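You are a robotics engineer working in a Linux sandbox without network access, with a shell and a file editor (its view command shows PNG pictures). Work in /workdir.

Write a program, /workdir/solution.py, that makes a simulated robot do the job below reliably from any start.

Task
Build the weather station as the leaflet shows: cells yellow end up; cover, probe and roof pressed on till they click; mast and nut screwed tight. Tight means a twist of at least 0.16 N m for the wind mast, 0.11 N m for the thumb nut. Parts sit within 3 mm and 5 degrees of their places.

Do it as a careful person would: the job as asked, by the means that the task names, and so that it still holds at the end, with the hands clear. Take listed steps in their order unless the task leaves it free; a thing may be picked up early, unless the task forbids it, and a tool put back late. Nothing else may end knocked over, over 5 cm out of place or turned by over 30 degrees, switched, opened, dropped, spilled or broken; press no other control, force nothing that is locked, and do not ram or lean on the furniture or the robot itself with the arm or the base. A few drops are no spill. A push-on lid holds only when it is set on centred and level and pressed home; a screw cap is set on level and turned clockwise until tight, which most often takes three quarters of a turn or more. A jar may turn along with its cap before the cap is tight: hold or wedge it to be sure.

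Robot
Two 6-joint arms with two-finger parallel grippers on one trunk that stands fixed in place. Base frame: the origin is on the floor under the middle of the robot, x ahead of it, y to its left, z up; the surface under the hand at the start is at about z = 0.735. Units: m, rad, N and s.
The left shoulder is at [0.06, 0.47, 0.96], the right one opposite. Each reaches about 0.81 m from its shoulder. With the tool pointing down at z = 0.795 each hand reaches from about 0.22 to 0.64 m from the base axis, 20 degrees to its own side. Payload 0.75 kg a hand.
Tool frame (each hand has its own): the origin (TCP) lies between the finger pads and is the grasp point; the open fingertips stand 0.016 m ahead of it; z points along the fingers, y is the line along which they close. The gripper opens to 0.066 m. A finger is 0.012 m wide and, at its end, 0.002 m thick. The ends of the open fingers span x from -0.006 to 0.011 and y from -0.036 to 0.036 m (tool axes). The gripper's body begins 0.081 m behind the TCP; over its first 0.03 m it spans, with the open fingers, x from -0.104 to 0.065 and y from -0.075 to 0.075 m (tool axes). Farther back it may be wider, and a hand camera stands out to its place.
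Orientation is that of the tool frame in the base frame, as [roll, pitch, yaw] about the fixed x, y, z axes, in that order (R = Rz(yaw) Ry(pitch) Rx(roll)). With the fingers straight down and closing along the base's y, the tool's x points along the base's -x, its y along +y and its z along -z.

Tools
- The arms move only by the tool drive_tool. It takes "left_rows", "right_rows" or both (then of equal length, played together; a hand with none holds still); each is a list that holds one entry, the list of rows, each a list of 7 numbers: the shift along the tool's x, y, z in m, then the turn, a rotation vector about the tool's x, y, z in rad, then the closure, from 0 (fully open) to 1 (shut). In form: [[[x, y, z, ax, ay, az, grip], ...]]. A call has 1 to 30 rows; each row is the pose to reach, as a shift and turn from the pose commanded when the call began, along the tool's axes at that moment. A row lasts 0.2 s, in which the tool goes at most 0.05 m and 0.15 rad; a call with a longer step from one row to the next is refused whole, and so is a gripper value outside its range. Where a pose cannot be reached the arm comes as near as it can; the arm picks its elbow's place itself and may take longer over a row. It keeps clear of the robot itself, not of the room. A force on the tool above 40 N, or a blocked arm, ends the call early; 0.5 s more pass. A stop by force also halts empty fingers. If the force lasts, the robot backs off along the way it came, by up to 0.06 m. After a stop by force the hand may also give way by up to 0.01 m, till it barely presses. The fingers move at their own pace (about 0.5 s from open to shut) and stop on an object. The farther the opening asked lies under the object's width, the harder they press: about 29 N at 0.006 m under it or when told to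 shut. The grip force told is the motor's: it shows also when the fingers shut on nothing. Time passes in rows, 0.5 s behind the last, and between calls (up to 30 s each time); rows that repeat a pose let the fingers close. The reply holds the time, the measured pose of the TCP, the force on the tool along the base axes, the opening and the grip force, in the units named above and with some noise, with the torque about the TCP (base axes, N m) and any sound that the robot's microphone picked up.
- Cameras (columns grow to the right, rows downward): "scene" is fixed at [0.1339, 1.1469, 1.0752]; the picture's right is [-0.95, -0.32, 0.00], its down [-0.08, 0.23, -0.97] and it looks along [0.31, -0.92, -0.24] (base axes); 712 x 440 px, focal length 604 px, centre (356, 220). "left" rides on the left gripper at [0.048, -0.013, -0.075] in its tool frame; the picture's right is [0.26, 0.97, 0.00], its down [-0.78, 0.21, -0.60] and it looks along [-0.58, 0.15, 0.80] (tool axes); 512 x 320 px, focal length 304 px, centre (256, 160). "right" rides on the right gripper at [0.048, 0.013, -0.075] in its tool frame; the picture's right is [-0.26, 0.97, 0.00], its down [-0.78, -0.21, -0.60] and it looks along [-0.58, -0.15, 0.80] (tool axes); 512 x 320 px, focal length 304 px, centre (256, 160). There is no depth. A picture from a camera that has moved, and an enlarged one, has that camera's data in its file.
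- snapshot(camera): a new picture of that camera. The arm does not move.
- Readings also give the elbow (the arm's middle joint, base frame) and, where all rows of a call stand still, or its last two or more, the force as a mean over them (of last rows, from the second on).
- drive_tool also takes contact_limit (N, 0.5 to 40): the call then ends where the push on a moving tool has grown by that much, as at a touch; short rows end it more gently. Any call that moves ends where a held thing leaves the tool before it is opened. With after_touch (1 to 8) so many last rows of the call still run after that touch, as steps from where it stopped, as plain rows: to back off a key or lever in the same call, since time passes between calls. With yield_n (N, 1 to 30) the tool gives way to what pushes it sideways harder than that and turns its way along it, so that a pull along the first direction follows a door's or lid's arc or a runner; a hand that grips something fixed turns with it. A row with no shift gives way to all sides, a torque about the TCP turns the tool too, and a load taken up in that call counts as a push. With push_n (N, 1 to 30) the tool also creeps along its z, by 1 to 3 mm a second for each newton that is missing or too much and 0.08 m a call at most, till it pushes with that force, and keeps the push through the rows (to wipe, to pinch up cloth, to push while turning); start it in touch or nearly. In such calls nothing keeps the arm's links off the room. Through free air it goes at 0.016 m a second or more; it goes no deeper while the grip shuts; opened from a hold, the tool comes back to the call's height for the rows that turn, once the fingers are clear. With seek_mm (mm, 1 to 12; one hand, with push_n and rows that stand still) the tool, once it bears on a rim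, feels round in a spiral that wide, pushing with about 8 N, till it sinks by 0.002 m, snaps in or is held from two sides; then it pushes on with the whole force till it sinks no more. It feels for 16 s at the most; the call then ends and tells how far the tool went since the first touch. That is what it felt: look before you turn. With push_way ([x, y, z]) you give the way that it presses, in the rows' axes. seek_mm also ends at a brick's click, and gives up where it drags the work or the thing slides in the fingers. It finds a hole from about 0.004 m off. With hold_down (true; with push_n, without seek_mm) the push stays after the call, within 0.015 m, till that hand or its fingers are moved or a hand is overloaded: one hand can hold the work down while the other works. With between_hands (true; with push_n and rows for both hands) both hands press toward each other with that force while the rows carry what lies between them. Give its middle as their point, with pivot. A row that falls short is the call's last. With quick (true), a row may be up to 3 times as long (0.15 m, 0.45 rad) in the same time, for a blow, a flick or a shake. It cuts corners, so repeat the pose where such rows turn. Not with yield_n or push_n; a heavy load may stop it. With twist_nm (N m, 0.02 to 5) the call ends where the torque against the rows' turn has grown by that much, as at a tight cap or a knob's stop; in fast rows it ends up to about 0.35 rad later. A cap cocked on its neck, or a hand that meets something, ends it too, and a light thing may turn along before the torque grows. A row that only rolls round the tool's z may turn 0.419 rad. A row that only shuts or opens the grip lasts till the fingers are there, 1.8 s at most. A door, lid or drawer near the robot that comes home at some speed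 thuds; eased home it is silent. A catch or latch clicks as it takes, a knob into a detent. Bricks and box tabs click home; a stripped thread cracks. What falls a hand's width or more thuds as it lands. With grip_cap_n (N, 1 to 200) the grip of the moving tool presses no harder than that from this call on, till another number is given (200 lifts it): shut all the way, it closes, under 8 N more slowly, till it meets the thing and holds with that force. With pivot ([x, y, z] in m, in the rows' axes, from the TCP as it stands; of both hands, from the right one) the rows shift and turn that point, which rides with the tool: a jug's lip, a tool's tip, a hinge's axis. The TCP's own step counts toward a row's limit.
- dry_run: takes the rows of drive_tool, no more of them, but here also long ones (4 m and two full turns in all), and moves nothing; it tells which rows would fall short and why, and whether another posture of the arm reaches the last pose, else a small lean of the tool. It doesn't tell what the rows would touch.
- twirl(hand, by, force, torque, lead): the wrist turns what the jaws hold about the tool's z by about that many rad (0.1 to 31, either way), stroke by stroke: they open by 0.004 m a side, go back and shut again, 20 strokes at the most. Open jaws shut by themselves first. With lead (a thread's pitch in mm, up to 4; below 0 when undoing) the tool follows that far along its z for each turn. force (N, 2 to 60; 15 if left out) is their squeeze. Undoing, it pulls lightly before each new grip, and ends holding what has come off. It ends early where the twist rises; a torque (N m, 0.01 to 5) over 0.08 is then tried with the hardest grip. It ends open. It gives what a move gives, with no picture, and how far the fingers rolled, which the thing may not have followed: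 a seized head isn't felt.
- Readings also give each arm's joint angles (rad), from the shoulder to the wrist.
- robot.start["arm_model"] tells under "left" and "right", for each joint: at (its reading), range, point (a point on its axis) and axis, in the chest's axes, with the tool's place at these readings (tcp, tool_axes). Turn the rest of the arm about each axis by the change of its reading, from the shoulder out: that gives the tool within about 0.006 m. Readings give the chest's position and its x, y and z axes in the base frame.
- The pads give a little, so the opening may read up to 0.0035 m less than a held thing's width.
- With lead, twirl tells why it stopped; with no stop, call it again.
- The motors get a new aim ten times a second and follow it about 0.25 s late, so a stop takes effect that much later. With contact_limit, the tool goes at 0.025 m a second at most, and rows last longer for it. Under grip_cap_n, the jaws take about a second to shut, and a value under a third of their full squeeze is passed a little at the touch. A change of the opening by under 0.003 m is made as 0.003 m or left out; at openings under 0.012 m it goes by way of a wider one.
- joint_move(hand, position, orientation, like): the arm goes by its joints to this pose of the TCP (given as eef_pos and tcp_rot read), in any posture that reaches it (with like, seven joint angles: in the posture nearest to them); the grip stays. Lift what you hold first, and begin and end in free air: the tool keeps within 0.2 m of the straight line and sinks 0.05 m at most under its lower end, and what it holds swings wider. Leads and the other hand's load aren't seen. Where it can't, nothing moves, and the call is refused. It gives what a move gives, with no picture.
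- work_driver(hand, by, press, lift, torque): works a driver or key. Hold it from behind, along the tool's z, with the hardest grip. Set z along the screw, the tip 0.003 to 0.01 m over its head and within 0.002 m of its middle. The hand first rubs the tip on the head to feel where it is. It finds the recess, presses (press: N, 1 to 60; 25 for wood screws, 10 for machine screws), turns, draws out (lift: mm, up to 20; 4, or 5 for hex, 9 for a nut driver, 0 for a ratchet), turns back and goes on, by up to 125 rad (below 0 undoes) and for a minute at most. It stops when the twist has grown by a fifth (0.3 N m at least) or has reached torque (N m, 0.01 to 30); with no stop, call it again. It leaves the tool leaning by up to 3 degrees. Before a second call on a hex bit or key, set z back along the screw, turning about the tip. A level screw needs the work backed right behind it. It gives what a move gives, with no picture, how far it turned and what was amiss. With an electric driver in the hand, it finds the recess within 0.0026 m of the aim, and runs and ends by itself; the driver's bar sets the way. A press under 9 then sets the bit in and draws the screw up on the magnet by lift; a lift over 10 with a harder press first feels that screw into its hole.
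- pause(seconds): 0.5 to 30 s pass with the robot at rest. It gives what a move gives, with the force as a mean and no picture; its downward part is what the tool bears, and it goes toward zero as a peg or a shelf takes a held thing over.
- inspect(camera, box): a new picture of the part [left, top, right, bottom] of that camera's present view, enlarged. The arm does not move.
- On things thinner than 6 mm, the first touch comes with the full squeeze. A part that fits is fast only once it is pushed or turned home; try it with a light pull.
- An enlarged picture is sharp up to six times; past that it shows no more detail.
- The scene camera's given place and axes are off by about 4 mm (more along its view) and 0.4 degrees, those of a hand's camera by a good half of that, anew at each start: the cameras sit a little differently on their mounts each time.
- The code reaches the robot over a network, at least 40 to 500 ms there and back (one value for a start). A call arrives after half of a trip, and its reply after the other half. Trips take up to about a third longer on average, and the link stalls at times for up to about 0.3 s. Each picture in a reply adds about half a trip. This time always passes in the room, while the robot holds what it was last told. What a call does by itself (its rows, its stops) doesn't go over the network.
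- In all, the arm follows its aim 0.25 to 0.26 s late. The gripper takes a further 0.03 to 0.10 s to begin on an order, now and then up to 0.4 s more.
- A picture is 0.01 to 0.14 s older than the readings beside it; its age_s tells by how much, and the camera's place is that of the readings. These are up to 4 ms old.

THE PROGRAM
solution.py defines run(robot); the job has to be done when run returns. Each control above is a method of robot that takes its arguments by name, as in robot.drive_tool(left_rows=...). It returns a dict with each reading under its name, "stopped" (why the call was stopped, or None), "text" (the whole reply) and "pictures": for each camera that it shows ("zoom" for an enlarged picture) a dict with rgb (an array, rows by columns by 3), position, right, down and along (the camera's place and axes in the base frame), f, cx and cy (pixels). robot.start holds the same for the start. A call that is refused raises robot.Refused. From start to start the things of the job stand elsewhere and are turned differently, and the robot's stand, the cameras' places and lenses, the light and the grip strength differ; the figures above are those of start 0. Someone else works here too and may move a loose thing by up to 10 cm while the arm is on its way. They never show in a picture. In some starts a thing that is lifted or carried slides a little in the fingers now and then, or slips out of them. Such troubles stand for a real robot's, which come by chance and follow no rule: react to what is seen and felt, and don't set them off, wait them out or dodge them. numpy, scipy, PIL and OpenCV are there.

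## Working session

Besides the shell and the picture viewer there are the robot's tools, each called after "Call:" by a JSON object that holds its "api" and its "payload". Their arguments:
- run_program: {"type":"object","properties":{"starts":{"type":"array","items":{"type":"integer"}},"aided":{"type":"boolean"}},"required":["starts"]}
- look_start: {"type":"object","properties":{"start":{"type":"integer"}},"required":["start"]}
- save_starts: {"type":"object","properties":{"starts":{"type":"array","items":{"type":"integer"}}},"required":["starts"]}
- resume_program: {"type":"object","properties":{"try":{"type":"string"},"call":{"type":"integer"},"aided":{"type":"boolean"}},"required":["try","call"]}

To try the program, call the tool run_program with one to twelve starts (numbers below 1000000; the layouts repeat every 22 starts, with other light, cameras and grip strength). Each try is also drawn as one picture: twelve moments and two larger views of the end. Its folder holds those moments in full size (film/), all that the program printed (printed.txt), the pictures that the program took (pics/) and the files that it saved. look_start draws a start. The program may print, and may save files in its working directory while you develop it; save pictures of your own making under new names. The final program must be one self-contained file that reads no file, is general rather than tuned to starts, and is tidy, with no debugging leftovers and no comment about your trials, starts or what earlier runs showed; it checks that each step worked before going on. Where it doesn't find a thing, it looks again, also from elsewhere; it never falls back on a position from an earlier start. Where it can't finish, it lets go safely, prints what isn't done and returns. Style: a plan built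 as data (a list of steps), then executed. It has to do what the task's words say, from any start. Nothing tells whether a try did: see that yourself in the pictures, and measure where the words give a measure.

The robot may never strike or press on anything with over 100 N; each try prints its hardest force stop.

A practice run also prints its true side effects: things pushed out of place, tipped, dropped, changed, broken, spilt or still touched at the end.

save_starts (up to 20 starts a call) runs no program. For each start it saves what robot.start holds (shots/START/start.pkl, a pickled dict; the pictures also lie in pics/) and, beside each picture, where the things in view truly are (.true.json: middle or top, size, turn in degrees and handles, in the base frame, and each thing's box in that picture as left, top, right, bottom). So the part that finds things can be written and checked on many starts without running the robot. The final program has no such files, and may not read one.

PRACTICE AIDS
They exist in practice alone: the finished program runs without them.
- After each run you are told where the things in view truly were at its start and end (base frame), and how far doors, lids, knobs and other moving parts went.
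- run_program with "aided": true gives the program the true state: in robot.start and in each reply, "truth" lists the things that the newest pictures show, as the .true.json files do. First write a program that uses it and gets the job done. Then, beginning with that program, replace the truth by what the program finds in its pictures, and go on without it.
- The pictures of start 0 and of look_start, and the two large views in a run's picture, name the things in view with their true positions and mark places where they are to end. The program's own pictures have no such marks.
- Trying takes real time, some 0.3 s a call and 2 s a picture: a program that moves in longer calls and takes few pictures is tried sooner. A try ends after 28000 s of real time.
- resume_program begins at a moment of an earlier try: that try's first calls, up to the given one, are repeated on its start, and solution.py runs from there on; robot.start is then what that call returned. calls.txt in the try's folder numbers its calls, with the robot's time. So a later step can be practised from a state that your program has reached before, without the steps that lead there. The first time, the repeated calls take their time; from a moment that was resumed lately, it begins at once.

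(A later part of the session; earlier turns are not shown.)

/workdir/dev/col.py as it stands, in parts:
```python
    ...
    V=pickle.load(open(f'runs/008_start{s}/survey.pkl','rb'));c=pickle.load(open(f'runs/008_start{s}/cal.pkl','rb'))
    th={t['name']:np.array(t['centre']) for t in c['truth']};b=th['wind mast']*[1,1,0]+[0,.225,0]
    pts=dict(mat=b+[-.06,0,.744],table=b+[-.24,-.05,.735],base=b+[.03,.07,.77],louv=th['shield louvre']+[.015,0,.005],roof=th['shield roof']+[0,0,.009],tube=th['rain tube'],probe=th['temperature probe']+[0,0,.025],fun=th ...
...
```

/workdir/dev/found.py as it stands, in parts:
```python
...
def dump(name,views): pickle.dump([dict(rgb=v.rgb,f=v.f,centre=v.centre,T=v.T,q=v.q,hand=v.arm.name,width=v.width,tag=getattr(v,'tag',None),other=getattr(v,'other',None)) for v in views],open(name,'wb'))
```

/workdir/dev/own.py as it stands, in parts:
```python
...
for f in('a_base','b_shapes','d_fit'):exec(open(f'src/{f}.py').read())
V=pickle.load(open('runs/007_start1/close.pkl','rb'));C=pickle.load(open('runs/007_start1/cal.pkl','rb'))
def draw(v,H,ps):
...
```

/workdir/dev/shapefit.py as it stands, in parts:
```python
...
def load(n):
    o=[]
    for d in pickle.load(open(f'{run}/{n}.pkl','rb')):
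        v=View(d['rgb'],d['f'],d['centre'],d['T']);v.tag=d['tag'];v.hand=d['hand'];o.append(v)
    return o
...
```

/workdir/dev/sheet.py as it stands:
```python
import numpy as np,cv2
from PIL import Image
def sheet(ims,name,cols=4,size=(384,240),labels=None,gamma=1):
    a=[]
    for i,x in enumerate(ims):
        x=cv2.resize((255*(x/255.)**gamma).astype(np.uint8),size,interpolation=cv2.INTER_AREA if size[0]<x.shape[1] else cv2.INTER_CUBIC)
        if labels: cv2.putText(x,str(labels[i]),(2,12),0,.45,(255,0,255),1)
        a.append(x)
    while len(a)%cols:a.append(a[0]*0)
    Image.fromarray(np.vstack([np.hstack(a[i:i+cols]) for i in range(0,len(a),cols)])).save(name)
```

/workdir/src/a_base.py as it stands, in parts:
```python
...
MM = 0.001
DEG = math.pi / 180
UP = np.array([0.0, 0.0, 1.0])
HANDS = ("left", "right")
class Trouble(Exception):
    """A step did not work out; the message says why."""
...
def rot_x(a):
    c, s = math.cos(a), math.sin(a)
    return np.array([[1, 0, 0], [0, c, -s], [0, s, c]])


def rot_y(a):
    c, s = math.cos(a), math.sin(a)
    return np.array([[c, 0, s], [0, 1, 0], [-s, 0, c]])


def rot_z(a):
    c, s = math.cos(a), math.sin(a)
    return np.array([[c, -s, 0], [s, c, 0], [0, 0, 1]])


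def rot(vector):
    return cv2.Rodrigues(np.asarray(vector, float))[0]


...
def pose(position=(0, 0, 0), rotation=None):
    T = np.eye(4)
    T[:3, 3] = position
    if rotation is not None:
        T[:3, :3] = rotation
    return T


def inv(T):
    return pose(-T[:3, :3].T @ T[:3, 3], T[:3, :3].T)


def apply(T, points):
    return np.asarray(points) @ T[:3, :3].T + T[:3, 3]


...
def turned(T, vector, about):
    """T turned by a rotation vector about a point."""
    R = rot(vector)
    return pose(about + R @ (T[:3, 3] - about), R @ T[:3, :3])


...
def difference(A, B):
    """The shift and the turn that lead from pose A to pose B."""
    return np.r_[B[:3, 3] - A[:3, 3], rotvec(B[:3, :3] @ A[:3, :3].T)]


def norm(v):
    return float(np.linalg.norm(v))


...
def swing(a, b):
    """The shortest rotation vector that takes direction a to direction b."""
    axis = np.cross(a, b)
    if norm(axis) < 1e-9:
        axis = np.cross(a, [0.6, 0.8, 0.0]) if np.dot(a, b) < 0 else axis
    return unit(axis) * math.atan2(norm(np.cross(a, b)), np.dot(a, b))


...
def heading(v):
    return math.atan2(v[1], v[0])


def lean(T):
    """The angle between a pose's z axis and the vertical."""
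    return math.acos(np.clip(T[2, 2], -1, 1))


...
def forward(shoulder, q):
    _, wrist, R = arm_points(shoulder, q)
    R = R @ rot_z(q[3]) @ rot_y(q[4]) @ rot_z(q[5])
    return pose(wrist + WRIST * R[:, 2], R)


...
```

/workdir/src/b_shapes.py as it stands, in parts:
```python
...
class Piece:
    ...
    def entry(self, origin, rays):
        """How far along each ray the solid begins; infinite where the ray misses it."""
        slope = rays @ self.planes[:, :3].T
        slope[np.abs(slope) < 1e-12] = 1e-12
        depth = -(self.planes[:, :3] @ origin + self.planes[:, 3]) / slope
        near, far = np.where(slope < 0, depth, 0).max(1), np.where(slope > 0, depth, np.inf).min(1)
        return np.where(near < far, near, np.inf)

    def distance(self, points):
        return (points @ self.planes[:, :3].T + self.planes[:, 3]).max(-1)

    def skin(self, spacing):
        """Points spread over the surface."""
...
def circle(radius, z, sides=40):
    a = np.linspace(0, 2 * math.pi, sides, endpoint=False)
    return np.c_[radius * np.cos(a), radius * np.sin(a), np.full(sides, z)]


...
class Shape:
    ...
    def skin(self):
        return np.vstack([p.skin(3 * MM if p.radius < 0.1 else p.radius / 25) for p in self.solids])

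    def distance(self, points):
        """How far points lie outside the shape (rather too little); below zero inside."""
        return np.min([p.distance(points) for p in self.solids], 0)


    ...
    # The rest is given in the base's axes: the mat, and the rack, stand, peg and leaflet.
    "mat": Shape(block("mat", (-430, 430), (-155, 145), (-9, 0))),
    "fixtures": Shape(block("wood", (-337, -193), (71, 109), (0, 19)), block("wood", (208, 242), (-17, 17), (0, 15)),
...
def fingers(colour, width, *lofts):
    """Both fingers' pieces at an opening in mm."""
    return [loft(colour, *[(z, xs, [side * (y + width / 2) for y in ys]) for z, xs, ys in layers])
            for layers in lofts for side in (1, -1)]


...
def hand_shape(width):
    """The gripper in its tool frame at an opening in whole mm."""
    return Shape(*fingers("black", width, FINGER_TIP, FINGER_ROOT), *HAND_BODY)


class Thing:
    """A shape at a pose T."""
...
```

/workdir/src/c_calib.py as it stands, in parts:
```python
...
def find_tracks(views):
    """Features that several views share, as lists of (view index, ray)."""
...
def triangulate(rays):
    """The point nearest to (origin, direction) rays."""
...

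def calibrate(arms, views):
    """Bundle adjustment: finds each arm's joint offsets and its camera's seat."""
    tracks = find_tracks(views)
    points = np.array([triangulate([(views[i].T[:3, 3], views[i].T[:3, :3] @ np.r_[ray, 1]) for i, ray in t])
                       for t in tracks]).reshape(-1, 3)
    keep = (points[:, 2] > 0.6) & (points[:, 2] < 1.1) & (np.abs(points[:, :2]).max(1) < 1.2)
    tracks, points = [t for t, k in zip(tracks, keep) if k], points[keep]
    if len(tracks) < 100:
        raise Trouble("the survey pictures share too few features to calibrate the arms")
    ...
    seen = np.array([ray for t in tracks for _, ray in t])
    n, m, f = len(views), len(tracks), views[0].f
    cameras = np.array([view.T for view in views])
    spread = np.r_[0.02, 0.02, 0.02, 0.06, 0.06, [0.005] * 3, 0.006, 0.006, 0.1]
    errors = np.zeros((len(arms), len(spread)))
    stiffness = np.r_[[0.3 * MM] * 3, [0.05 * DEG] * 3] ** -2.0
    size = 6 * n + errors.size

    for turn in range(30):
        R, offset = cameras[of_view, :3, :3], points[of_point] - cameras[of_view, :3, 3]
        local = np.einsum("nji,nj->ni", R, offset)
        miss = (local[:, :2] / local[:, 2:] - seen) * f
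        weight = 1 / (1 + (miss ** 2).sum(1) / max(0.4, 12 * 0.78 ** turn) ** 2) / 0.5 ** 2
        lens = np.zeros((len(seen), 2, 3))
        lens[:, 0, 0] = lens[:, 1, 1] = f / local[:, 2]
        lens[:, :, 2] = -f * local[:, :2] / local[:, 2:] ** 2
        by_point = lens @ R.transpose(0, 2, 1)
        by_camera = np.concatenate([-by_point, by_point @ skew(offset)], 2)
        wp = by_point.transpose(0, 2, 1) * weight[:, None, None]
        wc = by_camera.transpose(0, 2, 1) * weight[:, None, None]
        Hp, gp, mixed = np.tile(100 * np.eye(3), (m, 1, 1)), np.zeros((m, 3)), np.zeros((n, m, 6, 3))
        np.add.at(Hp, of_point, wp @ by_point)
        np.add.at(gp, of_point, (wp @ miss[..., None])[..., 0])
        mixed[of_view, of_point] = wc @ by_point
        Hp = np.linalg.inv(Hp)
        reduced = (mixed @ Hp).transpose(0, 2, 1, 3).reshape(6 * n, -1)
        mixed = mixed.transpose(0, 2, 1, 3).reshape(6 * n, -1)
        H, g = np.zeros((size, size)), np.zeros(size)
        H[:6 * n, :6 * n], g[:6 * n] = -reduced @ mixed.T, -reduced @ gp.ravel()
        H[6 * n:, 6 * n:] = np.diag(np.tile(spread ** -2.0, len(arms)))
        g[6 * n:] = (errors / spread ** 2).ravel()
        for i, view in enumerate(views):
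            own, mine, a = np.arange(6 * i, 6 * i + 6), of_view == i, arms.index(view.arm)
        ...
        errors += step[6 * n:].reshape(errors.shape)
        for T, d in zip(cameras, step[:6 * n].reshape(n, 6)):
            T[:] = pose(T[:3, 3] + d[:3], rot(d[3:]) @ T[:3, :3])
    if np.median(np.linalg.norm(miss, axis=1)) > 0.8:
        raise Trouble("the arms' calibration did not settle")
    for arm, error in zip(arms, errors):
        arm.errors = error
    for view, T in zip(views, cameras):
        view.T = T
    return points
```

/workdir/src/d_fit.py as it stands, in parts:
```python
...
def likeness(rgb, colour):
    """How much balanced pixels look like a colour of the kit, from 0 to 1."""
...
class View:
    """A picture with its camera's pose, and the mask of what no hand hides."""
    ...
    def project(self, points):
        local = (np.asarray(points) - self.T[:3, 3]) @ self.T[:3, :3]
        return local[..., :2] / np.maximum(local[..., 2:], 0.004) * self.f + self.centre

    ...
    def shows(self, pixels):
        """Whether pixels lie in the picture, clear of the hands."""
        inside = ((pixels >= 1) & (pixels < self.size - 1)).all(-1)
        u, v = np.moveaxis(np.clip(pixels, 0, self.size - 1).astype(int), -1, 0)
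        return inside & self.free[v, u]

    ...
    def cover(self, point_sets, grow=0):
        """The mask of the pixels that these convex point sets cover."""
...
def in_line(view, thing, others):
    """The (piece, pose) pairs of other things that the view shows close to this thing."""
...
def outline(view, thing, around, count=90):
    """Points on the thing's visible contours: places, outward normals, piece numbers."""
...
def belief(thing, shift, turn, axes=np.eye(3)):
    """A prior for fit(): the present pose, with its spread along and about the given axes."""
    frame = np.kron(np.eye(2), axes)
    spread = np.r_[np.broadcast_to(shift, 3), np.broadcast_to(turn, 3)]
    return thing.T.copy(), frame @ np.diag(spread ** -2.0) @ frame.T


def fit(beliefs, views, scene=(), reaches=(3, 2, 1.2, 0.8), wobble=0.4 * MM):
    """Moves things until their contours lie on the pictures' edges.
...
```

View /workdir/pics/a.png

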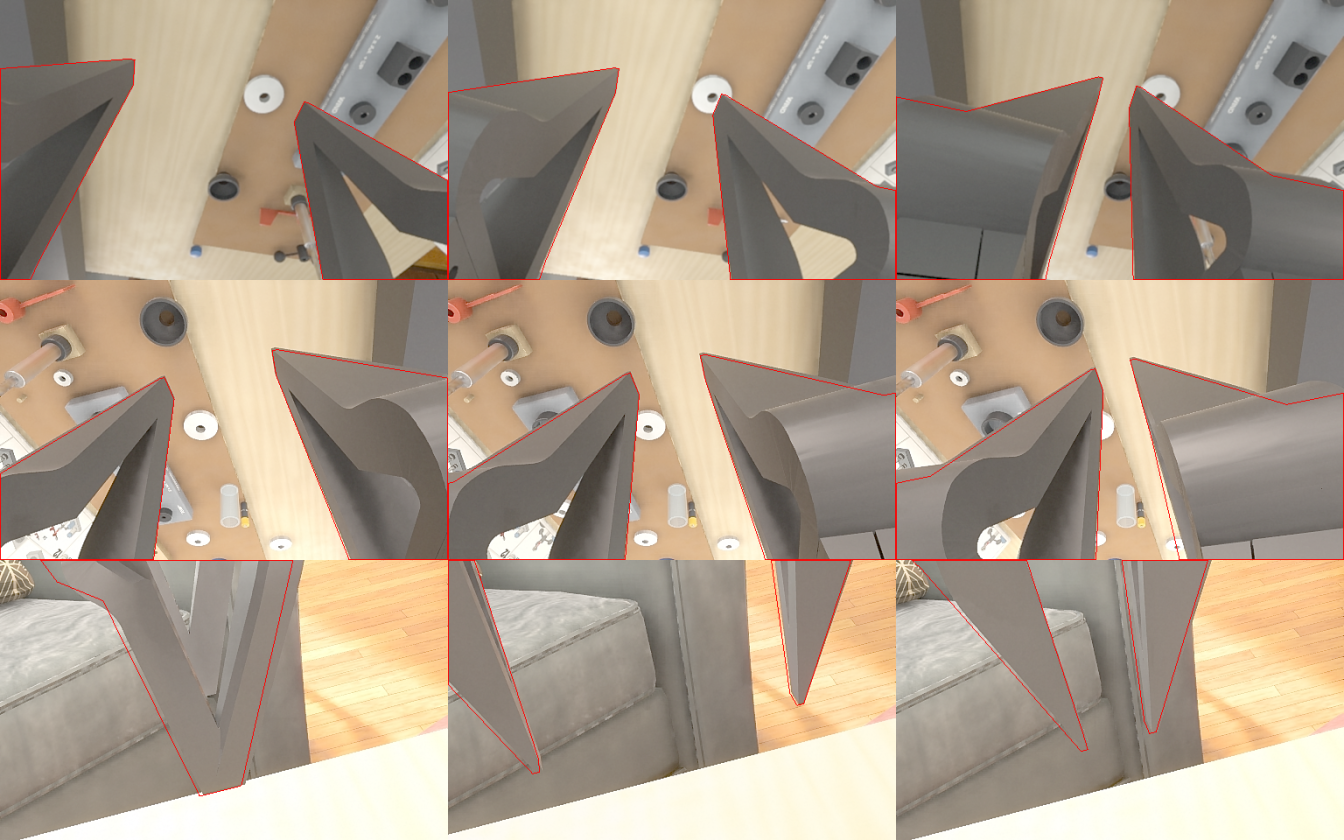

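```bash
cd /workdir && git init -q 2>/dev/null; mv src/c_calib.py src/d_calib.py; mv src/d_fit.py src/c_fit.py; sed -i "s/'d_fit'/'c_fit'/" dev/*.py
python - <<'E'
s=open('src/d_calib.py').read()
i=s.index('def calibrate(');j=s.index('    for turn in range(30):')
s=s[:i]+'''def seat_camera(arm, views):
    """Finds where the camera sits on its hand from the fingertips that all views show."""
    mean = View(np.mean([v.rgb for v in views], 0, np.float32), views[0].f, views[0].centre, arm.mount)
    ends = [p.points[p.points[:, 2] > 0] for p in fingers("shade", arm.width / MM, FINGER_TIP)]
    mean.free = mean.cover(ends, grow=60)
    tips = Thing("fingers", np.eye(4), Shape(*fingers("shade", arm.width / MM, FINGER_TIP)))
    support, _ = fit({tips: belief(tips, 4 * MM, 0.003)}, [mean], (), (7, 5, 3, 2, 1, 0.6), 1e-6)[tips]
    if support < 0.6:
        raise Trouble(f"the {arm.name} camera does not show its fingertips")
    arm.mount = inv(tips.T) @ arm.mount


def calibrate(arms, views, tracks, levelling=None):
    """Bundle adjustment: finds each arm's joint offsets, and moves the views to their true places.

    `levelling` is a motion of the whole scene after which the features' heights are right.
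    """
    points = np.array([triangulate([(views[i].T[:3, 3], views[i].T[:3, :3] @ np.r_[ray, 1]) for i, ray in t])
                       for t in tracks]).reshape(-1, 3)
    keep = (points[:, 2] > 0.6) & (points[:, 2] < 1.1) & (np.abs(points[:, :2]).max(1) < 1.2)
    tracks, points = [t for t, k in zip(tracks, keep) if k], points[keep]
    if len(tracks) < 100:
        raise Trouble("the survey pictures share too few features to calibrate the arms")
    of_view = np.array([i for t in tracks for i, _ in t])
    of_point = np.array([j for j, t in enumerate(tracks) for _ in t])
    seen = np.array([ray for t in tracks for _, ray in t])
    n, m, f = len(views), len(tracks), views[0].f
    cameras = np.array([view.T for view in views])
    heights = None if levelling is None else apply(levelling, points)[:, 2]
    spread = np.r_[0.02, 0.02, 0.02, 0.06, 0.06, 0.1, [0.3 * MM] * 3, [0.005] * 3]
    errors = np.array([arm.errors for arm in arms])
    stiffness = np.r_[[0.3 * MM] * 3, [0.05 * DEG] * 3] ** -2.0
    size = 6 * n + errors.size

'''+s[j:]
s=s.replace("for turn in range(30):","for turn in range(0 if heights is None else 14, 24):")
s=s.replace('''        mixed[of_view, of_point] = wc @ by_point
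''','''        if heights is not None:
            firmness = 1 / ((2 * MM) ** 2 + (points[:, 2] - heights) ** 2)
            Hp[:, 2, 2] += firmness
            gp[:, 2] += firmness * (points[:, 2] - heights)
        mixed[of_view, of_point] = wc @ by_point
''')
s=s.replace("        view.T = T\n    return points\n","        view.T = T\n")
open('src/d_calib.py','w').write(s)
E
cat > src/e_search.py <<'E'


# ------------------------------------------------------------ finding things

VOXEL = 3 * MM
TABLE_AREA = np.array([[0.20, -0.57], [0.80, 0.72]])
# The ways a part may rest: (tip about x, tip about y, yaw steps, degrees that they span).
UPRIGHT, UPSIDE_DOWN = (0, 0, 1, 360), (180, 0, 1, 360)
RESTS = {
    "cell": [UPRIGHT, (0, 90, 16, 360), UPSIDE_DOWN],
    "cover": [(90, 0, 12, 180), (0, 90, 12, 180), (0, 0, 12, 180)],
    "probe": [UPRIGHT, (0, 90, 16, 180)],
    "louvre": [UPRIGHT, UPSIDE_DOWN],
    "roof": [UPRIGHT, (160, 0, 6, 360)],
    "tube": [UPRIGHT, (0, 90, 12, 180)],
    "funnel": [UPRIGHT, (0, 59, 12, 360), UPSIDE_DOWN],
    "mast": [UPRIGHT, (0, 94, 48, 360)],
    "rotor": [(0, 0, 12, 120), (180, 0, 12, 120)],
    "ring": [UPRIGHT, (0, 40, 6, 360), (0, 90, 4, 180)],
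    "vane": [(0, 0, 48, 360), (80, 0, 48, 360), (-80, 0, 48, 360)],
    "nut": [UPRIGHT, (0, 90, 8, 360), UPSIDE_DOWN],
}


def resting(kind, rotation, place):
    """The pose in which a part, turned so, has its middle over `place` and its lowest point at its height."""
    shape = SHAPES[kind]
    middle = rotation @ shape.middle
    return pose(np.asarray(place) - [middle[0], middle[1], (shape.points @ rotation[2]).min()], rotation)


def gather_votes(views, colours, area, heights):
    """For each colour, how much of it the views show at each voxel: arrays by z, y and x."""
    size = tuple(int(n) for n in (area[1] - area[0]) / VOXEL)
    total = np.zeros((len(heights), size[1], size[0], len(colours) + 1), np.float32)
    for view in views:
        rgb = cv2.GaussianBlur(view.rgb, (0, 0), 0.7) * view.gain
        layers = np.dstack([likeness(rgb, c) * view.free for c in colours] + [view.free]).astype(np.float32)
        lens = np.array([[view.f, 0, view.centre[0] - 0.5], [0, view.f, view.centre[1] - 0.5], [0, 0, 1]])
        for k, z in enumerate(heights):
            M = lens @ inv(view.T)[:3] @ [[VOXEL, 0, area[0, 0]], [0, VOXEL, area[0, 1]], [0, 0, z], [0, 0, 1]]
            depth = (M[2, 0] * np.arange(size[0]) + M[2, 1] * np.arange(size[1])[:, None] + M[2, 2])[..., None]
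            weight = np.where(depth > 0.05, 0.09 / (0.03 + depth ** 2), 0).astype(np.float32)
            total[k] += weight * cv2.warpPerspective(layers, M, size, flags=cv2.INTER_LINEAR | cv2.WARP_INVERSE_MAP)
    return {c: total[..., k] / (total[..., -1] + 0.2) for k, c in enumerate(colours)}


@functools.cache
def stencils(kind):
    """For each way of resting: its rotation, and weighted voxels in and around the part."""
    shape, found, chance = SHAPES[kind], [], np.random.default_rng(0)
    low, high = shape.points.min(0) - 9 * MM, shape.points.max(0) + 9 * MM
    cloud = chance.uniform(low, high, (30000, 3))
    gap, groups = shape.distance(cloud), []
    colours = sorted({p.colour for p in shape.solids} - {"steel"})
    for colour in colours:
        own = np.min([p.distance(cloud) for p in shape.solids if p.colour == colour], 0)
        groups += [(colour, cloud[own < -0.7 * MM][:120 // len(colours)], 1 / len(colours)),
                   (colour, cloud[(gap > 4 * MM) & (own < 9 * MM)][:200 // len(colours)], -1 / len(colours))]
    for about_x, about_y, steps, span in RESTS[kind]:
        for yaw in np.arange(steps) * span / steps:
            R = rot_z(yaw * DEG) @ rot_y(about_y * DEG) @ rot_x(about_x * DEG)
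            entries = []
            for colour, points, weight in groups:
                cells = np.round(apply(resting(kind, R, (0, 0, -VOXEL / 2)), points) / VOXEL).astype(int)
                cells = cells[(cells[:, 2] >= 0) & (cells[:, 2] < 25)]
                entries += [(colour, cell, weight / len(cells)) for cell in cells]
            found.append((R, entries))
    return found


def likely_poses(kind, votes, area, mat, count):
    """The poses on the mat or the table at which the votes look most like this part."""
    pad, found = 36, []
    colours = {p.colour for p in SHAPES[kind].solids} - {"steel"}
    padded = {c: np.pad(votes[c], ((0, 0), (pad, pad), (pad, pad))) for c in colours}
    rows, columns = next(iter(votes.values())).shape[1:]
    places = np.dstack(np.meshgrid(np.arange(columns), np.arange(rows))) * VOXEL + area[0]
    off_mat = mat.shape.distance(apply(inv(mat.T), np.dstack([places, np.full((rows, columns), mat.middle[2])])))
    for lift, allowed in ((0, off_mat > -4 * MM), (3, off_mat < 15 * MM)):
        seeds = np.any([votes[c][lift:lift + 16].max(0) > 0.4 for c in colours], 0)
        v, u = np.nonzero(allowed & ndimage.maximum_filter(seeds, 1 + 2 * int(SHAPES[kind].radius / 3 / VOXEL)))
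        index = np.ravel_multi_index((lift, v + pad, u + pad), next(iter(padded.values())).shape)
        for R, entries in stencils(kind) if len(index) else ():
            score = np.zeros(len(index), np.float32)
            for colour, (x, y, z), weight in entries:
                score += weight * padded[colour].ravel()[index + (z * (rows + 2 * pad) + y) * (columns + 2 * pad) + x]
            for _ in range(count):
                best = np.argmax(score)
                ground = mat.T[2, 3] - MAT_THICKNESS + lift * VOXEL
                found.append((float(score[best]), resting(kind, R, np.r_[places[v[best], u[best]], ground])))
                score[np.hypot(v - v[best], u - u[best]) < 7] = -1
    spots = []
    for score, T in sorted(found, key=lambda item: -item[0]):
        thing = Thing(kind, T)
        spot = next((s for s in spots if norm((s[0].middle - thing.middle)[:2]) < 22 * MM), None)
        if score > 0.12 and spot is None and len(spots) < count:
            spots.append([thing])
        elif score > 0.12 and spot and len(spot) < 3 and all(abs(t.T[2, 2] - T[2, 2]) > 0.1 for t in spot):
            spot.append(thing)
    return [thing for spot in spots for thing in spot]


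def best_views(thing, views, count):
    """The views that show most of a thing."""
    points = apply(thing.T, thing.shape.skin[::max(1, len(thing.shape.skin) // 60)])
    worth = [view.shows(view.project(points)).mean() ** 2 * view.f / view.depth(thing.middle)
             if view.depth(thing.middle) > 0.05 else 0 for view in views]
    return [views[i] for i in np.argsort(worth)[::-1][:count] if worth[i] > 0.15 * max(worth)]


def colouring(thing, views, scene):
    """How well the pixels that a thing would cover have its colours, from 0 to 1."""
    shares = {}
    for view in views:
        eye, around = view.T[:3, 3], in_line(view, thing, scene)
        corners = view.project(apply(thing.T, thing.shape.points))
        pixels = np.dstack(np.meshgrid(*np.linspace(corners.min(0), corners.max(0), 22).T)).reshape(-1, 2)
        pixels = pixels[view.shows(pixels)]
        if len(pixels) == 0:
            continue
        pieces, rays = [(p, thing.T) for p in thing.shape.solids] + around, view.rays(pixels)
        entries = np.array([p.entry((eye - T[:3, 3]) @ T[:3, :3], rays @ T[:3, :3]) for p, T in pieces])
        front, rgb = np.where(np.isfinite(entries.min(0)), entries.argmin(0), -1), view.colours(pixels[None])[0]
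        for k, piece in enumerate(thing.shape.solids):
            if piece.colour != "steel":
                shares.setdefault(piece.colour, []).extend(likeness(rgb[front == k], piece.colour))
    return min([np.mean(share) for share in shares.values() if len(share) > 8], default=0.0)


def overlap(a, b):
    """How deep two things reach into each other."""
    if norm(a.middle - b.middle) > a.shape.radius + b.shape.radius:
        return 0.0
    return max(-x.shape.distance(apply(inv(x.T) @ y.T, np.vstack([y.shape.skin, y.shape.middle]))).min()
               for x, y in ((a, b), (b, a)))


def search(wanted, views, mat, scene, area=TABLE_AREA):
    """Looks for loose parts, given as {kind: number}, that are not among the things of the scene."""
    colours = sorted({p.colour for kind in wanted for p in SHAPES[kind].solids} - {"steel"})
    heights = mat.T[2, 3] - MAT_THICKNESS + VOXEL * (0.5 + np.arange(28))
    votes = gather_votes(views, colours, area, heights)
    for thing in scene:
        cells = np.round((apply(thing.T, thing.shape.skin) - np.r_[area[0], heights[0]]) / VOXEL).astype(int)
        taken = np.zeros(votes[colours[0]].shape, bool)
        taken[tuple(cells[((cells >= 0) & (cells < taken.shape[::-1])).all(1)].T[::-1])] = True
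        taken = ndimage.maximum_filter(np.logical_or.accumulate(taken[::-1])[::-1], (1, 3, 3))
        for colour in colours:
            votes[colour][taken] = 0
    rated = []
    for kind, number in wanted.items():
        for thing in likely_poses(kind, votes, area, mat, number + 2):
            near = best_views(thing, views, 7)
            if len(near) < 2 or colouring(thing, near, scene) < 0.3:
                continue
            support, _ = fit({thing: belief(thing, 6 * MM, 0.15)}, near, scene, (6, 4, 2.5, 1.5, 1))[thing]
            rated.append((support * colouring(thing, near, scene), thing))
    found = []
    for rating, thing in sorted(rated, key=lambda item: -item[0]):
        thing.rating = rating
        if rating > 0.25 and sum(t.kind == thing.kind for t in found) < wanted[thing.kind] \
                and all(overlap(thing, other) < 4 * MM for other in found + scene):
            found.append(thing)
    return found


def balance(views):
    """The gains that give the mat its usual colour in one camera's views."""
    gain = np.ones(3)
    pixels = np.vstack([view.rgb[::4, ::4][view.free[::4, ::4]] for view in views]).astype(np.float32)
    for _ in range(3):
        gain = np.array([134, 95, 62]) / np.median(pixels[likeness(pixels * gain, "mat") > 0.4], 0)
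    return gain.astype(np.float32)


def find_board(views, table):
    """Finds the mat, and the base on it."""
    votes = gather_votes(views, ["mat"], TABLE_AREA, [table + MAT_THICKNESS])["mat"][0]
    labels, count = ndimage.label(ndimage.binary_opening(votes > 0.5, iterations=3))
    if count == 0:
        raise Trouble("the mat is nowhere to be seen")
    cells = np.argwhere(labels == 1 + np.argmax(np.bincount(labels.ravel())[1:]))[:, ::-1]
    corners = cv2.boxPoints(cv2.minAreaRect(cells.astype(np.float32))) * VOXEL + TABLE_AREA[0]
    along = max(corners[1] - corners[0], corners[2] - corners[1], key=norm)
    R = rot_z(heading(along * -np.sign(along[1])))
    mat = Thing("mat", pose(np.r_[corners.mean(0), table + MAT_THICKNESS] - R @ SHAPES["mat"].middle * [1, 1, 0], R))
    fit({mat: belief(mat, 10 * MM, 0.02)}, views, (), (14, 9, 5, 3, 2))
    rated = []
    for yaw in (0, math.pi):
        base = Thing("base", mat.T @ pose(rotation=rot_z(yaw)))
        near = best_views(base, views, 16)
        rated.append((fit({base: belief(base, 10 * MM, 0.02)}, near, (), (12, 8, 5, 3, 2, 1))[base][0], yaw, base))
    support, _, base = max(rated)
    if support < 0.4:
        raise Trouble("the station's base is nowhere to be seen")
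    return mat, base
E
cat > dev/lib.py <<'E'
import sys,glob,pickle,time;sys.path.insert(0,'dev')
from sheet import *
for f in sorted(glob.glob('src/*.py')):exec(compile(open(f).read(),f,'exec'))
np.set_printoptions(suppress=True,precision=2,linewidth=170)
def draw(v,ths,scene=None,g=.6):
    im=(255*(v.rgb/255.)**g).astype(np.uint8)
    for th in ths:
        if v.depth(th.middle)<.03:continue
        P,N,I=outline(v,th,in_line(v,th,scene or ths),200)
        for u in v.project(P): cv2.circle(im,(int(u[0]*16-8),int(u[1]*16-8)),8,(0,255,0),-1,shift=4)
    return im
def kind_of(t): return t['name'].split()[-1]
E
cat > dev/cal.py <<'E'
exec(open('dev/lib.py').read())
class A:
    def __init__(s,n,m,sh,w): s.name=n;s.mount=m;s.shoulder=sh;s.errors=np.zeros(12);s.width=w
    def camera_at(s,q,e): return forward(s.shoulder,q+e[:6])@pose(e[6:9],rot(e[9:]))@s.mount
for st in sys.argv[1:]:
    run=glob.glob(f'runs/00[78]_start{st}')[0];C=pickle.load(open(run+'/cal.pkl','rb'));R=pickle.load(open(run+'/raw.pkl','rb'))
    arms=[A(n,C['mount'][i],C['sh'][i],R[20*i]['width']) for i,n in enumerate(HANDS)]
    V=[View(d['rgb'],d['f'],d['centre'],d['T'],arms[HANDS.index(d['hand'])],d['q']) for d in R];t0=time.time()
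    for a in arms:
        vs=[v for v in V if v.arm is a];seat_camera(a,vs)
        free=~View(vs[0].rgb,vs[0].f,vs[0].centre,a.mount).cover([p.points for p in hand_shape(66).solids[:4]],3)
        for v in vs:v.free=free;v.T=a.camera_at(v.q,a.errors)
        g=balance(vs)
        for v in vs:v.gain=g
    tr=find_tracks(V);calibrate(arms,V,tr)
    m=[t['centre'] for t in C['truth'] if t['name']=='wind mast'][0];b=pose([m[0],m[1]+.225,.744],rot_z(-math.pi/2))
    mat,base=find_board(V,.735)
    def show():
        print(st,'mat',difference(b,mat.T)*np.r_[[1e3]*3,[57.3]*3],'base',difference(b,base.T)*np.r_[[1e3]*3,[57.3]*3],'%.0f'%(time.time()-t0))
    show()
    for it in range(1):
        lev=turned(np.eye(4),swing(mat.T[:3,2],UP),mat.T[:3,3]);lev[2,3]+=.744-mat.T[2,3]
        calibrate(arms,V,tr,lev);mat,base=find_board(V,.735);show()
    pickle.dump((V,mat.T,base.T,C['truth']),open(f'dev/v{st}.pkl','wb'))
E
python dev/cal.py 0 2 7 11 & python dev/cal.py 1 14 16 18; wait
```

```text
1 mat [ 5.23  0.48  4.84  0.06 -0.41  0.07] base [-0.27  0.52  5.47  0.13 -0.25  0.08] 11
1 mat [ 4.7   0.01  0.36  0.09 -0.08  0.07] base [-0.4   0.17  0.68  0.08  0.05  0.04] 13
14 mat [ 9.12  0.78  3.09 -0.11 -0.32 -0.49] base [ 3.92  0.71  3.71 -0.09 -0.36 -0.49] 10
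14 mat [ 8.62  1.13  0.15 -0.1  -0.08 -0.49] base [ 3.54  1.    0.53 -0.05 -0.07 -0.49] 12
16 mat [ 3.78  5.36 -1.34  0.22  0.19  0.65] base [-1.66  5.72 -0.1   0.26 -0.03  0.65] 9
16 mat [3.8  4.92 0.15 0.1  0.05 0.58] base [-1.57  4.93  1.35  0.18 -0.18  0.63] 11
18 mat [ 3.47  1.83 -2.58  0.14  0.3   0.47] base [-1.76  1.89 -2.37  0.18  0.3   0.52] 9
18 mat [3.68 1.43 0.17 0.04 0.08 0.44] base [-1.74  1.36  0.48  0.09  0.11  0.49] 11Traceback (most recent call last):
  File "/workdir/dev/cal.py", line 17, in <module>
    mat,base=find_board(V,.735)
             ~~~~~~~~~~^^^^^^^^
  File "src/e_search.py", line 196, in find_board
    raise Trouble("the station's base is nowhere to be seen")
Trouble: the station's base is nowhere to be seen
```

```bash
cd /workdir && sed -i 's/(-430, 430), (-155, 145)/(-430, 430), (-150, 150)/' src/b_shapes.py && sed -i 's/if support < 0.4:/print(sorted(r[0] for r in rated))\n    if support < 0.0:/' src/e_search.py && (python dev/cal.py 0 2 & python dev/cal.py 7 11; wait) && python - <<'E'
exec(open('dev/lib.py').read())
class A:pass
V,m,b,tr=pickle.load(open('dev/v0.pkl','rb'));mat=Thing('mat',m);base=Thing('base',b)
print(V[0].gain,V[-1].gain)
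sheet([draw(v,[mat,base],g=1) for v in best_views(base,V,6)],'pics/a.png',3,(512,320))
E
```

```text
[0.46943078004216443, 0.775177304964539]
7 mat [-5.8   6.07  0.4  -0.22  0.07  0.8 ] base [-5.95  5.25  0.42 -0.16  0.11  0.84] 13
[0.47191011235955055, 0.7739192062367115]
7 mat [-5.72  6.56  0.28 -0.15  0.04  0.81] base [-5.84  5.84  0.33 -0.08  0.12  0.84] 15
[0.46169354838709675, 0.6813984168865436]
11 mat [-0.87  1.49 -0.03  0.05  0.2   0.19] base [-1.52  1.08  1.09  0.1   0.7   0.17] 12
[0.46200403496973774, 0.6776532630191167]
11 mat [-0.57  1.36  0.62  0.02  0.11  0.18] base [-1.17  0.87  1.66  0.09  0.61  0.18] 15
[0.25906735751295334, 0.29887410440122825]
0 mat [ -2.18 157.42   1.67   0.05  -0.2    0.1 ] base [ -2.49 146.4    1.72  -0.35   0.59  -0.03] 14
[0.25933609958506226, 0.30327868852459017]
0 mat [ -2.45 153.69   0.19   0.07  -0.05   0.12] base [ -2.81 146.41   0.15  -0.42   0.84  -0.02] 17
[0.46467391304347827, 0.7543859649122807]
2 mat [-6.15  7.69 -5.23 -0.05  0.55  0.51] base [-6.4   7.17 -3.85 -0.13  0.6   0.46] 14
[0.46059782608695654, 0.7429775280898876]
2 mat [-5.52  8.39 -0.05 -0.08  0.16  0.48] base [-5.95  7.49  1.63 -0.05  0.13  0.47] 16
[0.97 0.98 0.98] [0.77 0.85 1.55]
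```

View /workdir/pics/a.png

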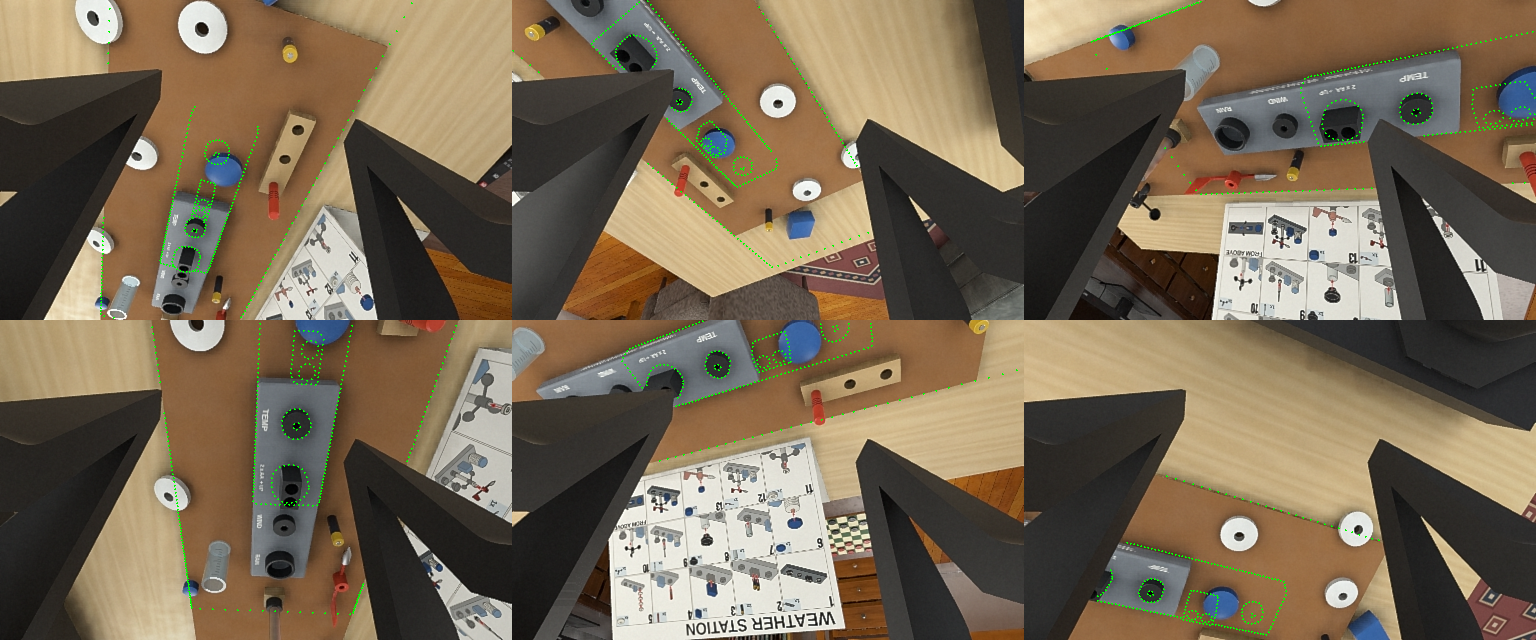

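```bash
cd /workdir && python - <<'E'
s=open('src/e_search.py').read()
s=s.replace('print(sorted(r[0] for r in rated))\n    if support < 0.0:','if support < 0.5:')
i=s.index('def balance(');j=s.index('def find_board(')
s=s[:i]+'''def balance(views, table):
    """The gains that give the mat, which fills most of the work area, its usual colour."""
    area = np.dstack(np.meshgrid(np.linspace(0.44, 0.68, 25), np.linspace(-0.35, 0.45, 80), table + MAT_THICKNESS))
    area = np.moveaxis(area, -1, 0).reshape(3, -1).T
    pixels = [view.project(area)[view.shows(view.project(area))] for view in views]
    rgb = np.vstack([view.colours(p[None])[0] / view.gain for view, p in zip(views, pixels) if len(p)])
    usual = np.median(rgb, 0)
    for _ in range(4):
        usual = np.median(rgb[np.linalg.norm(rgb - usual, axis=1) < 0.25 * norm(usual)], 0)
    return (np.array([134, 95, 62]) / usual).astype(np.float32)


'''+s[j:]
s=s.replace("""    area = np.dstack(np.meshgrid(np.linspace(0.44, 0.68, 25), np.linspace(-0.35, 0.45, 80), table + MAT_THICKNESS))
    area = np.moveaxis(area, -1, 0).reshape(3, -1).T
""","""    area = np.array(list(itertools.product(np.linspace(0.44, 0.68, 25), np.linspace(-0.35, 0.45, 80), [table])))
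""")
open('src/e_search.py','w').write(s)
s=open('dev/cal.py').read()
s=s.replace('balance(vs)','balance(vs,.735);print(g,end=" ")').replace("    show()\n    for it","    for it")
open('dev/cal.py','w').write(s)
E
(python dev/cal.py 0 2 7 11 & python dev/cal.py 1 14 16 18; wait)
cat > dev/det.py <<'E'
exec(open('dev/lib.py').read())
class A:pass
WANT=dict(cell=2,cover=1,probe=1,louvre=4,roof=1,tube=1,funnel=1,mast=1,rotor=1,ring=1,vane=1,nut=1)
for st in sys.argv[1:]:
    V,m,b,tr=pickle.load(open(f'dev/v{st}.pkl','rb'));mat=Thing('mat',m);base=Thing('base',b);t0=time.time()
    F=search(WANT,V,mat,[base,Thing('fixtures',m)])
    mm=[t['centre'] for t in tr if t['name']=='wind mast'][0];W=pose([mm[0],mm[1]+.225,.744],rot_z(-math.pi/2))@inv(m)
    out=[]
    for t in F:
        c=apply(W,t.middle if t.kind in('vane',) else apply(t.T,[0,0,t.shape.height/2]));cs=[x for x in tr if kind_of(x)==t.kind];x=min(cs,key=lambda x:norm(x['centre']-c)) if cs else None
        out.append(f"{t.kind}:{t.rating:.2f} "+(f"{np.round((c-x['centre'])*1e3).astype(int)} {lean(t.T)/DEG:.0f}/{x['tilt']}" if x else f'?{c}'))
    print(st,len(F),'%.0fs'%(time.time()-t0),'missing',[k for k in WANT if sum(t.kind==k for t in F)<WANT[k]],'\n  '+' | '.join(out))
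    pickle.dump([(t.kind,t.T) for t in F],open(f'dev/f{st}.pkl','wb'))
E
export OMP_NUM_THREADS=1 OPENBLAS_NUM_THREADS=1; (python dev/det.py 0 2 7 11 & python dev/det.py 1 14 16 18; wait)
```

```text
[0.97 0.97 0.98] [0.77 0.77 0.77] 0 mat [-1.98  0.45  0.58  0.06  0.06  0.13] base [-2.12  1.24  0.07 -0.08 -0.16  0.08] 15
[0.84 0.84 0.83] [0.95 0.96 0.94] 2 mat [-5.53  8.4  -0.05 -0.08  0.17  0.48] base [-5.96  7.51  1.61 -0.04  0.11  0.47] 17
[0.96 0.99 1.02] [0.86 0.9  0.94] 7 mat [-5.74  6.5   0.21 -0.14  0.03  0.82] base [-5.86  5.84  0.29 -0.08  0.12  0.84] 16
[0.8  0.83 0.85] [0.91 0.97 0.98] 11 mat [-0.58  1.27  0.58  0.02  0.1   0.18] base [-1.19  0.82  1.65  0.07  0.59  0.17] 14
[1.09 1.09 1.13] [0.82 0.85 0.89] 1 mat [-0.35 -0.07  0.31  0.08 -0.09  0.06] base [-0.37  0.15  0.58  0.1  -0.    0.04] 14
[0.94 0.93 0.93] [1.23 1.2  1.17] 14 mat [ 3.61  1.15  0.15 -0.1  -0.08 -0.48] base [ 3.55  1.    0.49 -0.06 -0.06 -0.49] 19
[0.96 0.95 0.9 ] [1.05 1.03 0.97] 16 mat [-1.19  4.83  0.17  0.11  0.06  0.59] base [-1.59  5.13  1.49  0.14 -0.13  0.61] 17
[0.79 0.83 0.86] [0.83 0.86 0.9 ] 18 mat [-1.28  1.37  0.25  0.04  0.1   0.44] base [-1.68  1.34  0.45  0.1   0.08  0.5 ] 15
1 12 11s missing ['cell', 'probe', 'tube', 'mast'] 
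  roof:0.91 [0 1 1] 2/0 | louvre:0.90 [-1  0 -1] 172/0 | cover:0.83 [0 0 1] 90/90 | louvre:0.82 [ 0  0 -4] 179/0 | louvre:0.80 [-1  0 -3] 177/0 | louvre:0.77 [ 0  1 -1] 172/0 | nut:0.72 [0 1 1] 3/0 | rotor:0.69 [  1 -14   0] 0/0 | funnel:0.68 [ 0  1 -1] 4/0 | ring:0.46 [0 1 2] 24/0 | vane:0.41 [11  0  0] 0/0 | cell:0.29 [0 1 0] 2/0
14 14 12s missing ['mast', 'vane'] 
  roof:0.92 [ 0 -1 -6] 178/0 | cover:0.85 [0 0 0] 104/104 | nut:0.84 [-1  0  2] 7/0 | louvre:0.81 [-1  0 -4] 178/0 | louvre:0.80 [ 0  0 -3] 180/0 | funnel:0.76 [-1  0  0] 2/0 | louvre:0.74 [-1 -1  1] 0/0 | louvre:0.73 [-1 -2 -3] 172/0 | ring:0.71 [-1  0  2] 4/0 | rotor:0.66 [-10  -9   0] 1/0 | cell:0.49 [ 0 -1  0] 1/0 | tube:0.37 [358 395  -8] 18/0 | probe:0.32 [  19 -435  -34] 90/0 | cell:0.30 [ 1 -1  0] 90/90
16 14 12s missing ['mast', 'vane'] 
  tube:0.85 [0 0 1] 0/0 | roof:0.83 [ 0 -3 -7] 169/11 | nut:0.78 [-2  1  1] 177/0 | louvre:0.78 [-1 -1  2] 1/0 | louvre:0.78 [-1 -1  2] 2/0 | louvre:0.73 [-1  0  3] 2/0 | funnel:0.72 [-1  1  1] 3/0 | louvre:0.70 [0 0 0] 171/0 | ring:0.62 [-2  1  2] 130/0 | rotor:0.45 [-9 11  3] 1/0 | cell:0.43 [-1 -1  0] 0/0 | cell:0.41 [-1 -1  0] 0/0 | cover:0.35 [-11   0  14] 8/90 | probe:0.34 [  17 -431  -33] 89/0
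18 13 11s missing ['mast', 'ring', 'vane'] 
  roof:0.93 [0 0 0] 18/19 | louvre:0.87 [ 0  0 -4] 178/0 | cover:0.84 [0 0 2] 90/90 | tube:0.82 [-1  0  0] 90/90 | louvre:0.81 [-1  0  0] 1/0 | louvre:0.80 [0 0 1] 1/0 | louvre:0.80 [-1  1 -4] 178/0 | funnel:0.65 [-1  0  0] 4/0 | rotor:0.63 [ 7 11  1] 1/0 | nut:0.60 [-1  0  0] 12/0 | cell:0.39 [ 1 -1  0] 91/90 | probe:0.35 [  18 -431  -34] 89/0 | cell:0.30 [-1  0 -1] 0/0
0 13 12s missing ['probe', 'mast', 'vane'] 
  roof:0.88 [ 0  1 -8] 178/0 | tube:0.84 [-1  1  0] 0/0 | louvre:0.84 [ 2  1 -7] 166/15 | cover:0.83 [ 1  2 -3] 92/90 | louvre:0.83 [ 0  1 -1] 2/0 | louvre:0.81 [ 1  2 -6] 161/19 | louvre:0.81 [ 0  1 -6] 178/0 | nut:0.75 [ 0  0 -3] 177/0 | funnel:0.75 [-1 -1 -1] 4/0 | ring:0.71 [ 1 -1  0] 36/40 | rotor:0.62 [  9 -12   1] 1/0 | cell:0.48 [0 0 0] 1/0 | cell:0.42 [ 1  1 -2] 1/0
2 13 12s missing ['cell', 'probe', 'mast'] 
  nut:0.84 [-1  0 -1] 176/0 | roof:0.82 [ 0 -1  1] 15/15 | louvre:0.81 [-1 -1 -2] 177/0 | funnel:0.75 [-1  0  0] 3/0 | louvre:0.75 [ 0 -1 -3] 178/0 | tube:0.75 [-1 -1  3] 0/0 | louvre:0.74 [-1 -2  0] 173/0 | cover:0.71 [ 0 -1  4] 89/90 | louvre:0.68 [-1 -1  0] 172/0 | ring:0.58 [-1  0  2] 4/0 | rotor:0.49 [-13  -2   2] 7/7 | cell:0.39 [-1 -2  2] 2/0 | vane:0.29 [-12   1   2] 1/0
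7 13 12s missing ['probe', 'mast', 'vane'] 
  roof:0.88 [0 0 1] 2/0 | louvre:0.85 [ 1  0 -3] 168/14 | louvre:0.82 [-1 -1 -3] 174/0 | cover:0.78 [ 0  0 -1] 76/106 | louvre:0.77 [ 0 -1 -4] 179/0 | nut:0.74 [ 0 -1  1] 1/0 | louvre:0.74 [ 0 -1 -3] 177/0 | funnel:0.72 [ 0 -1 -1] 0/0 | tube:0.71 [ 0 -1 -1] 0/0 | ring:0.71 [ 0 -1 -1] 3/0 | rotor:0.57 [ 5 11  0] 7/7 | cell:0.36 [ 0  0 -1] 1/0 | cell:0.34 [ 0 -1 -1] 1/0
11 12 12s missing ['cell', 'probe', 'mast', 'vane'] 
  tube:0.89 [-1  0  1] 0/0 | nut:0.88 [-1  0 -2] 179/0 | louvre:0.87 [ 0 -1 -4] 178/0 | roof:0.84 [-1 -3 -7] 168/13 | louvre:0.78 [-1 -1 -2] 174/0 | louvre:0.74 [-1 -1 -2] 176/0 | cover:0.72 [0 1 1] 93/90 | louvre:0.70 [-1  0 -2] 176/0 | ring:0.69 [ 0 -1  1] 4/0 | rotor:0.65 [12 -1  2] 1/0 | funnel:0.35 [-3 -1  1] 63/59 | cell:0.32 [ 0 -1 -1] 3/0
```

```bash
cd /workdir && cat > dev/crop.py <<'E'
exec(open('dev/lib.py').read())
class A:pass
ims=[];lab=[]
for st in sys.argv[2:]:
  V,m,b,tr=pickle.load(open(f'dev/v{st}.pkl','rb'));mat=Thing('mat',m);base=Thing('base',b)
  mm=[t['centre'] for t in tr if t['name']=='wind mast'][0];W=m@inv(pose([mm[0],mm[1]+.225,.744],rot_z(-math.pi/2)))
  for k in sys.argv[1].split(','):
    for x in [x for x in tr if kind_of(x)==k][:1]:
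        t=Thing(k,pose(apply(W,x['centre'])-SHAPES[k].middle))
        for v in best_views(t,V,7)[::2]:
            u=v.project(t.middle);r=t.shape.radius*v.f/v.depth(t.middle)*1.2
            im=cv2.warpAffine(v.rgb,np.array([[r/64,0,u[0]-r],[0,r/64,u[1]-r]]),(128,128),flags=cv2.WARP_INVERSE_MAP|cv2.INTER_CUBIC)
            ims.append(np.clip(im*v.gain,0,255)[::-1,::-1]);lab.append(st)
        while len(ims)%4:ims.append(ims[0]*0);lab.append('')
sheet(ims,'pics/a.png',12,(128,128),lab,.8)
E
python dev/crop.py cell,vane,cover 0 1 2 7 11 14 16 18
```

```text
(no output)
```

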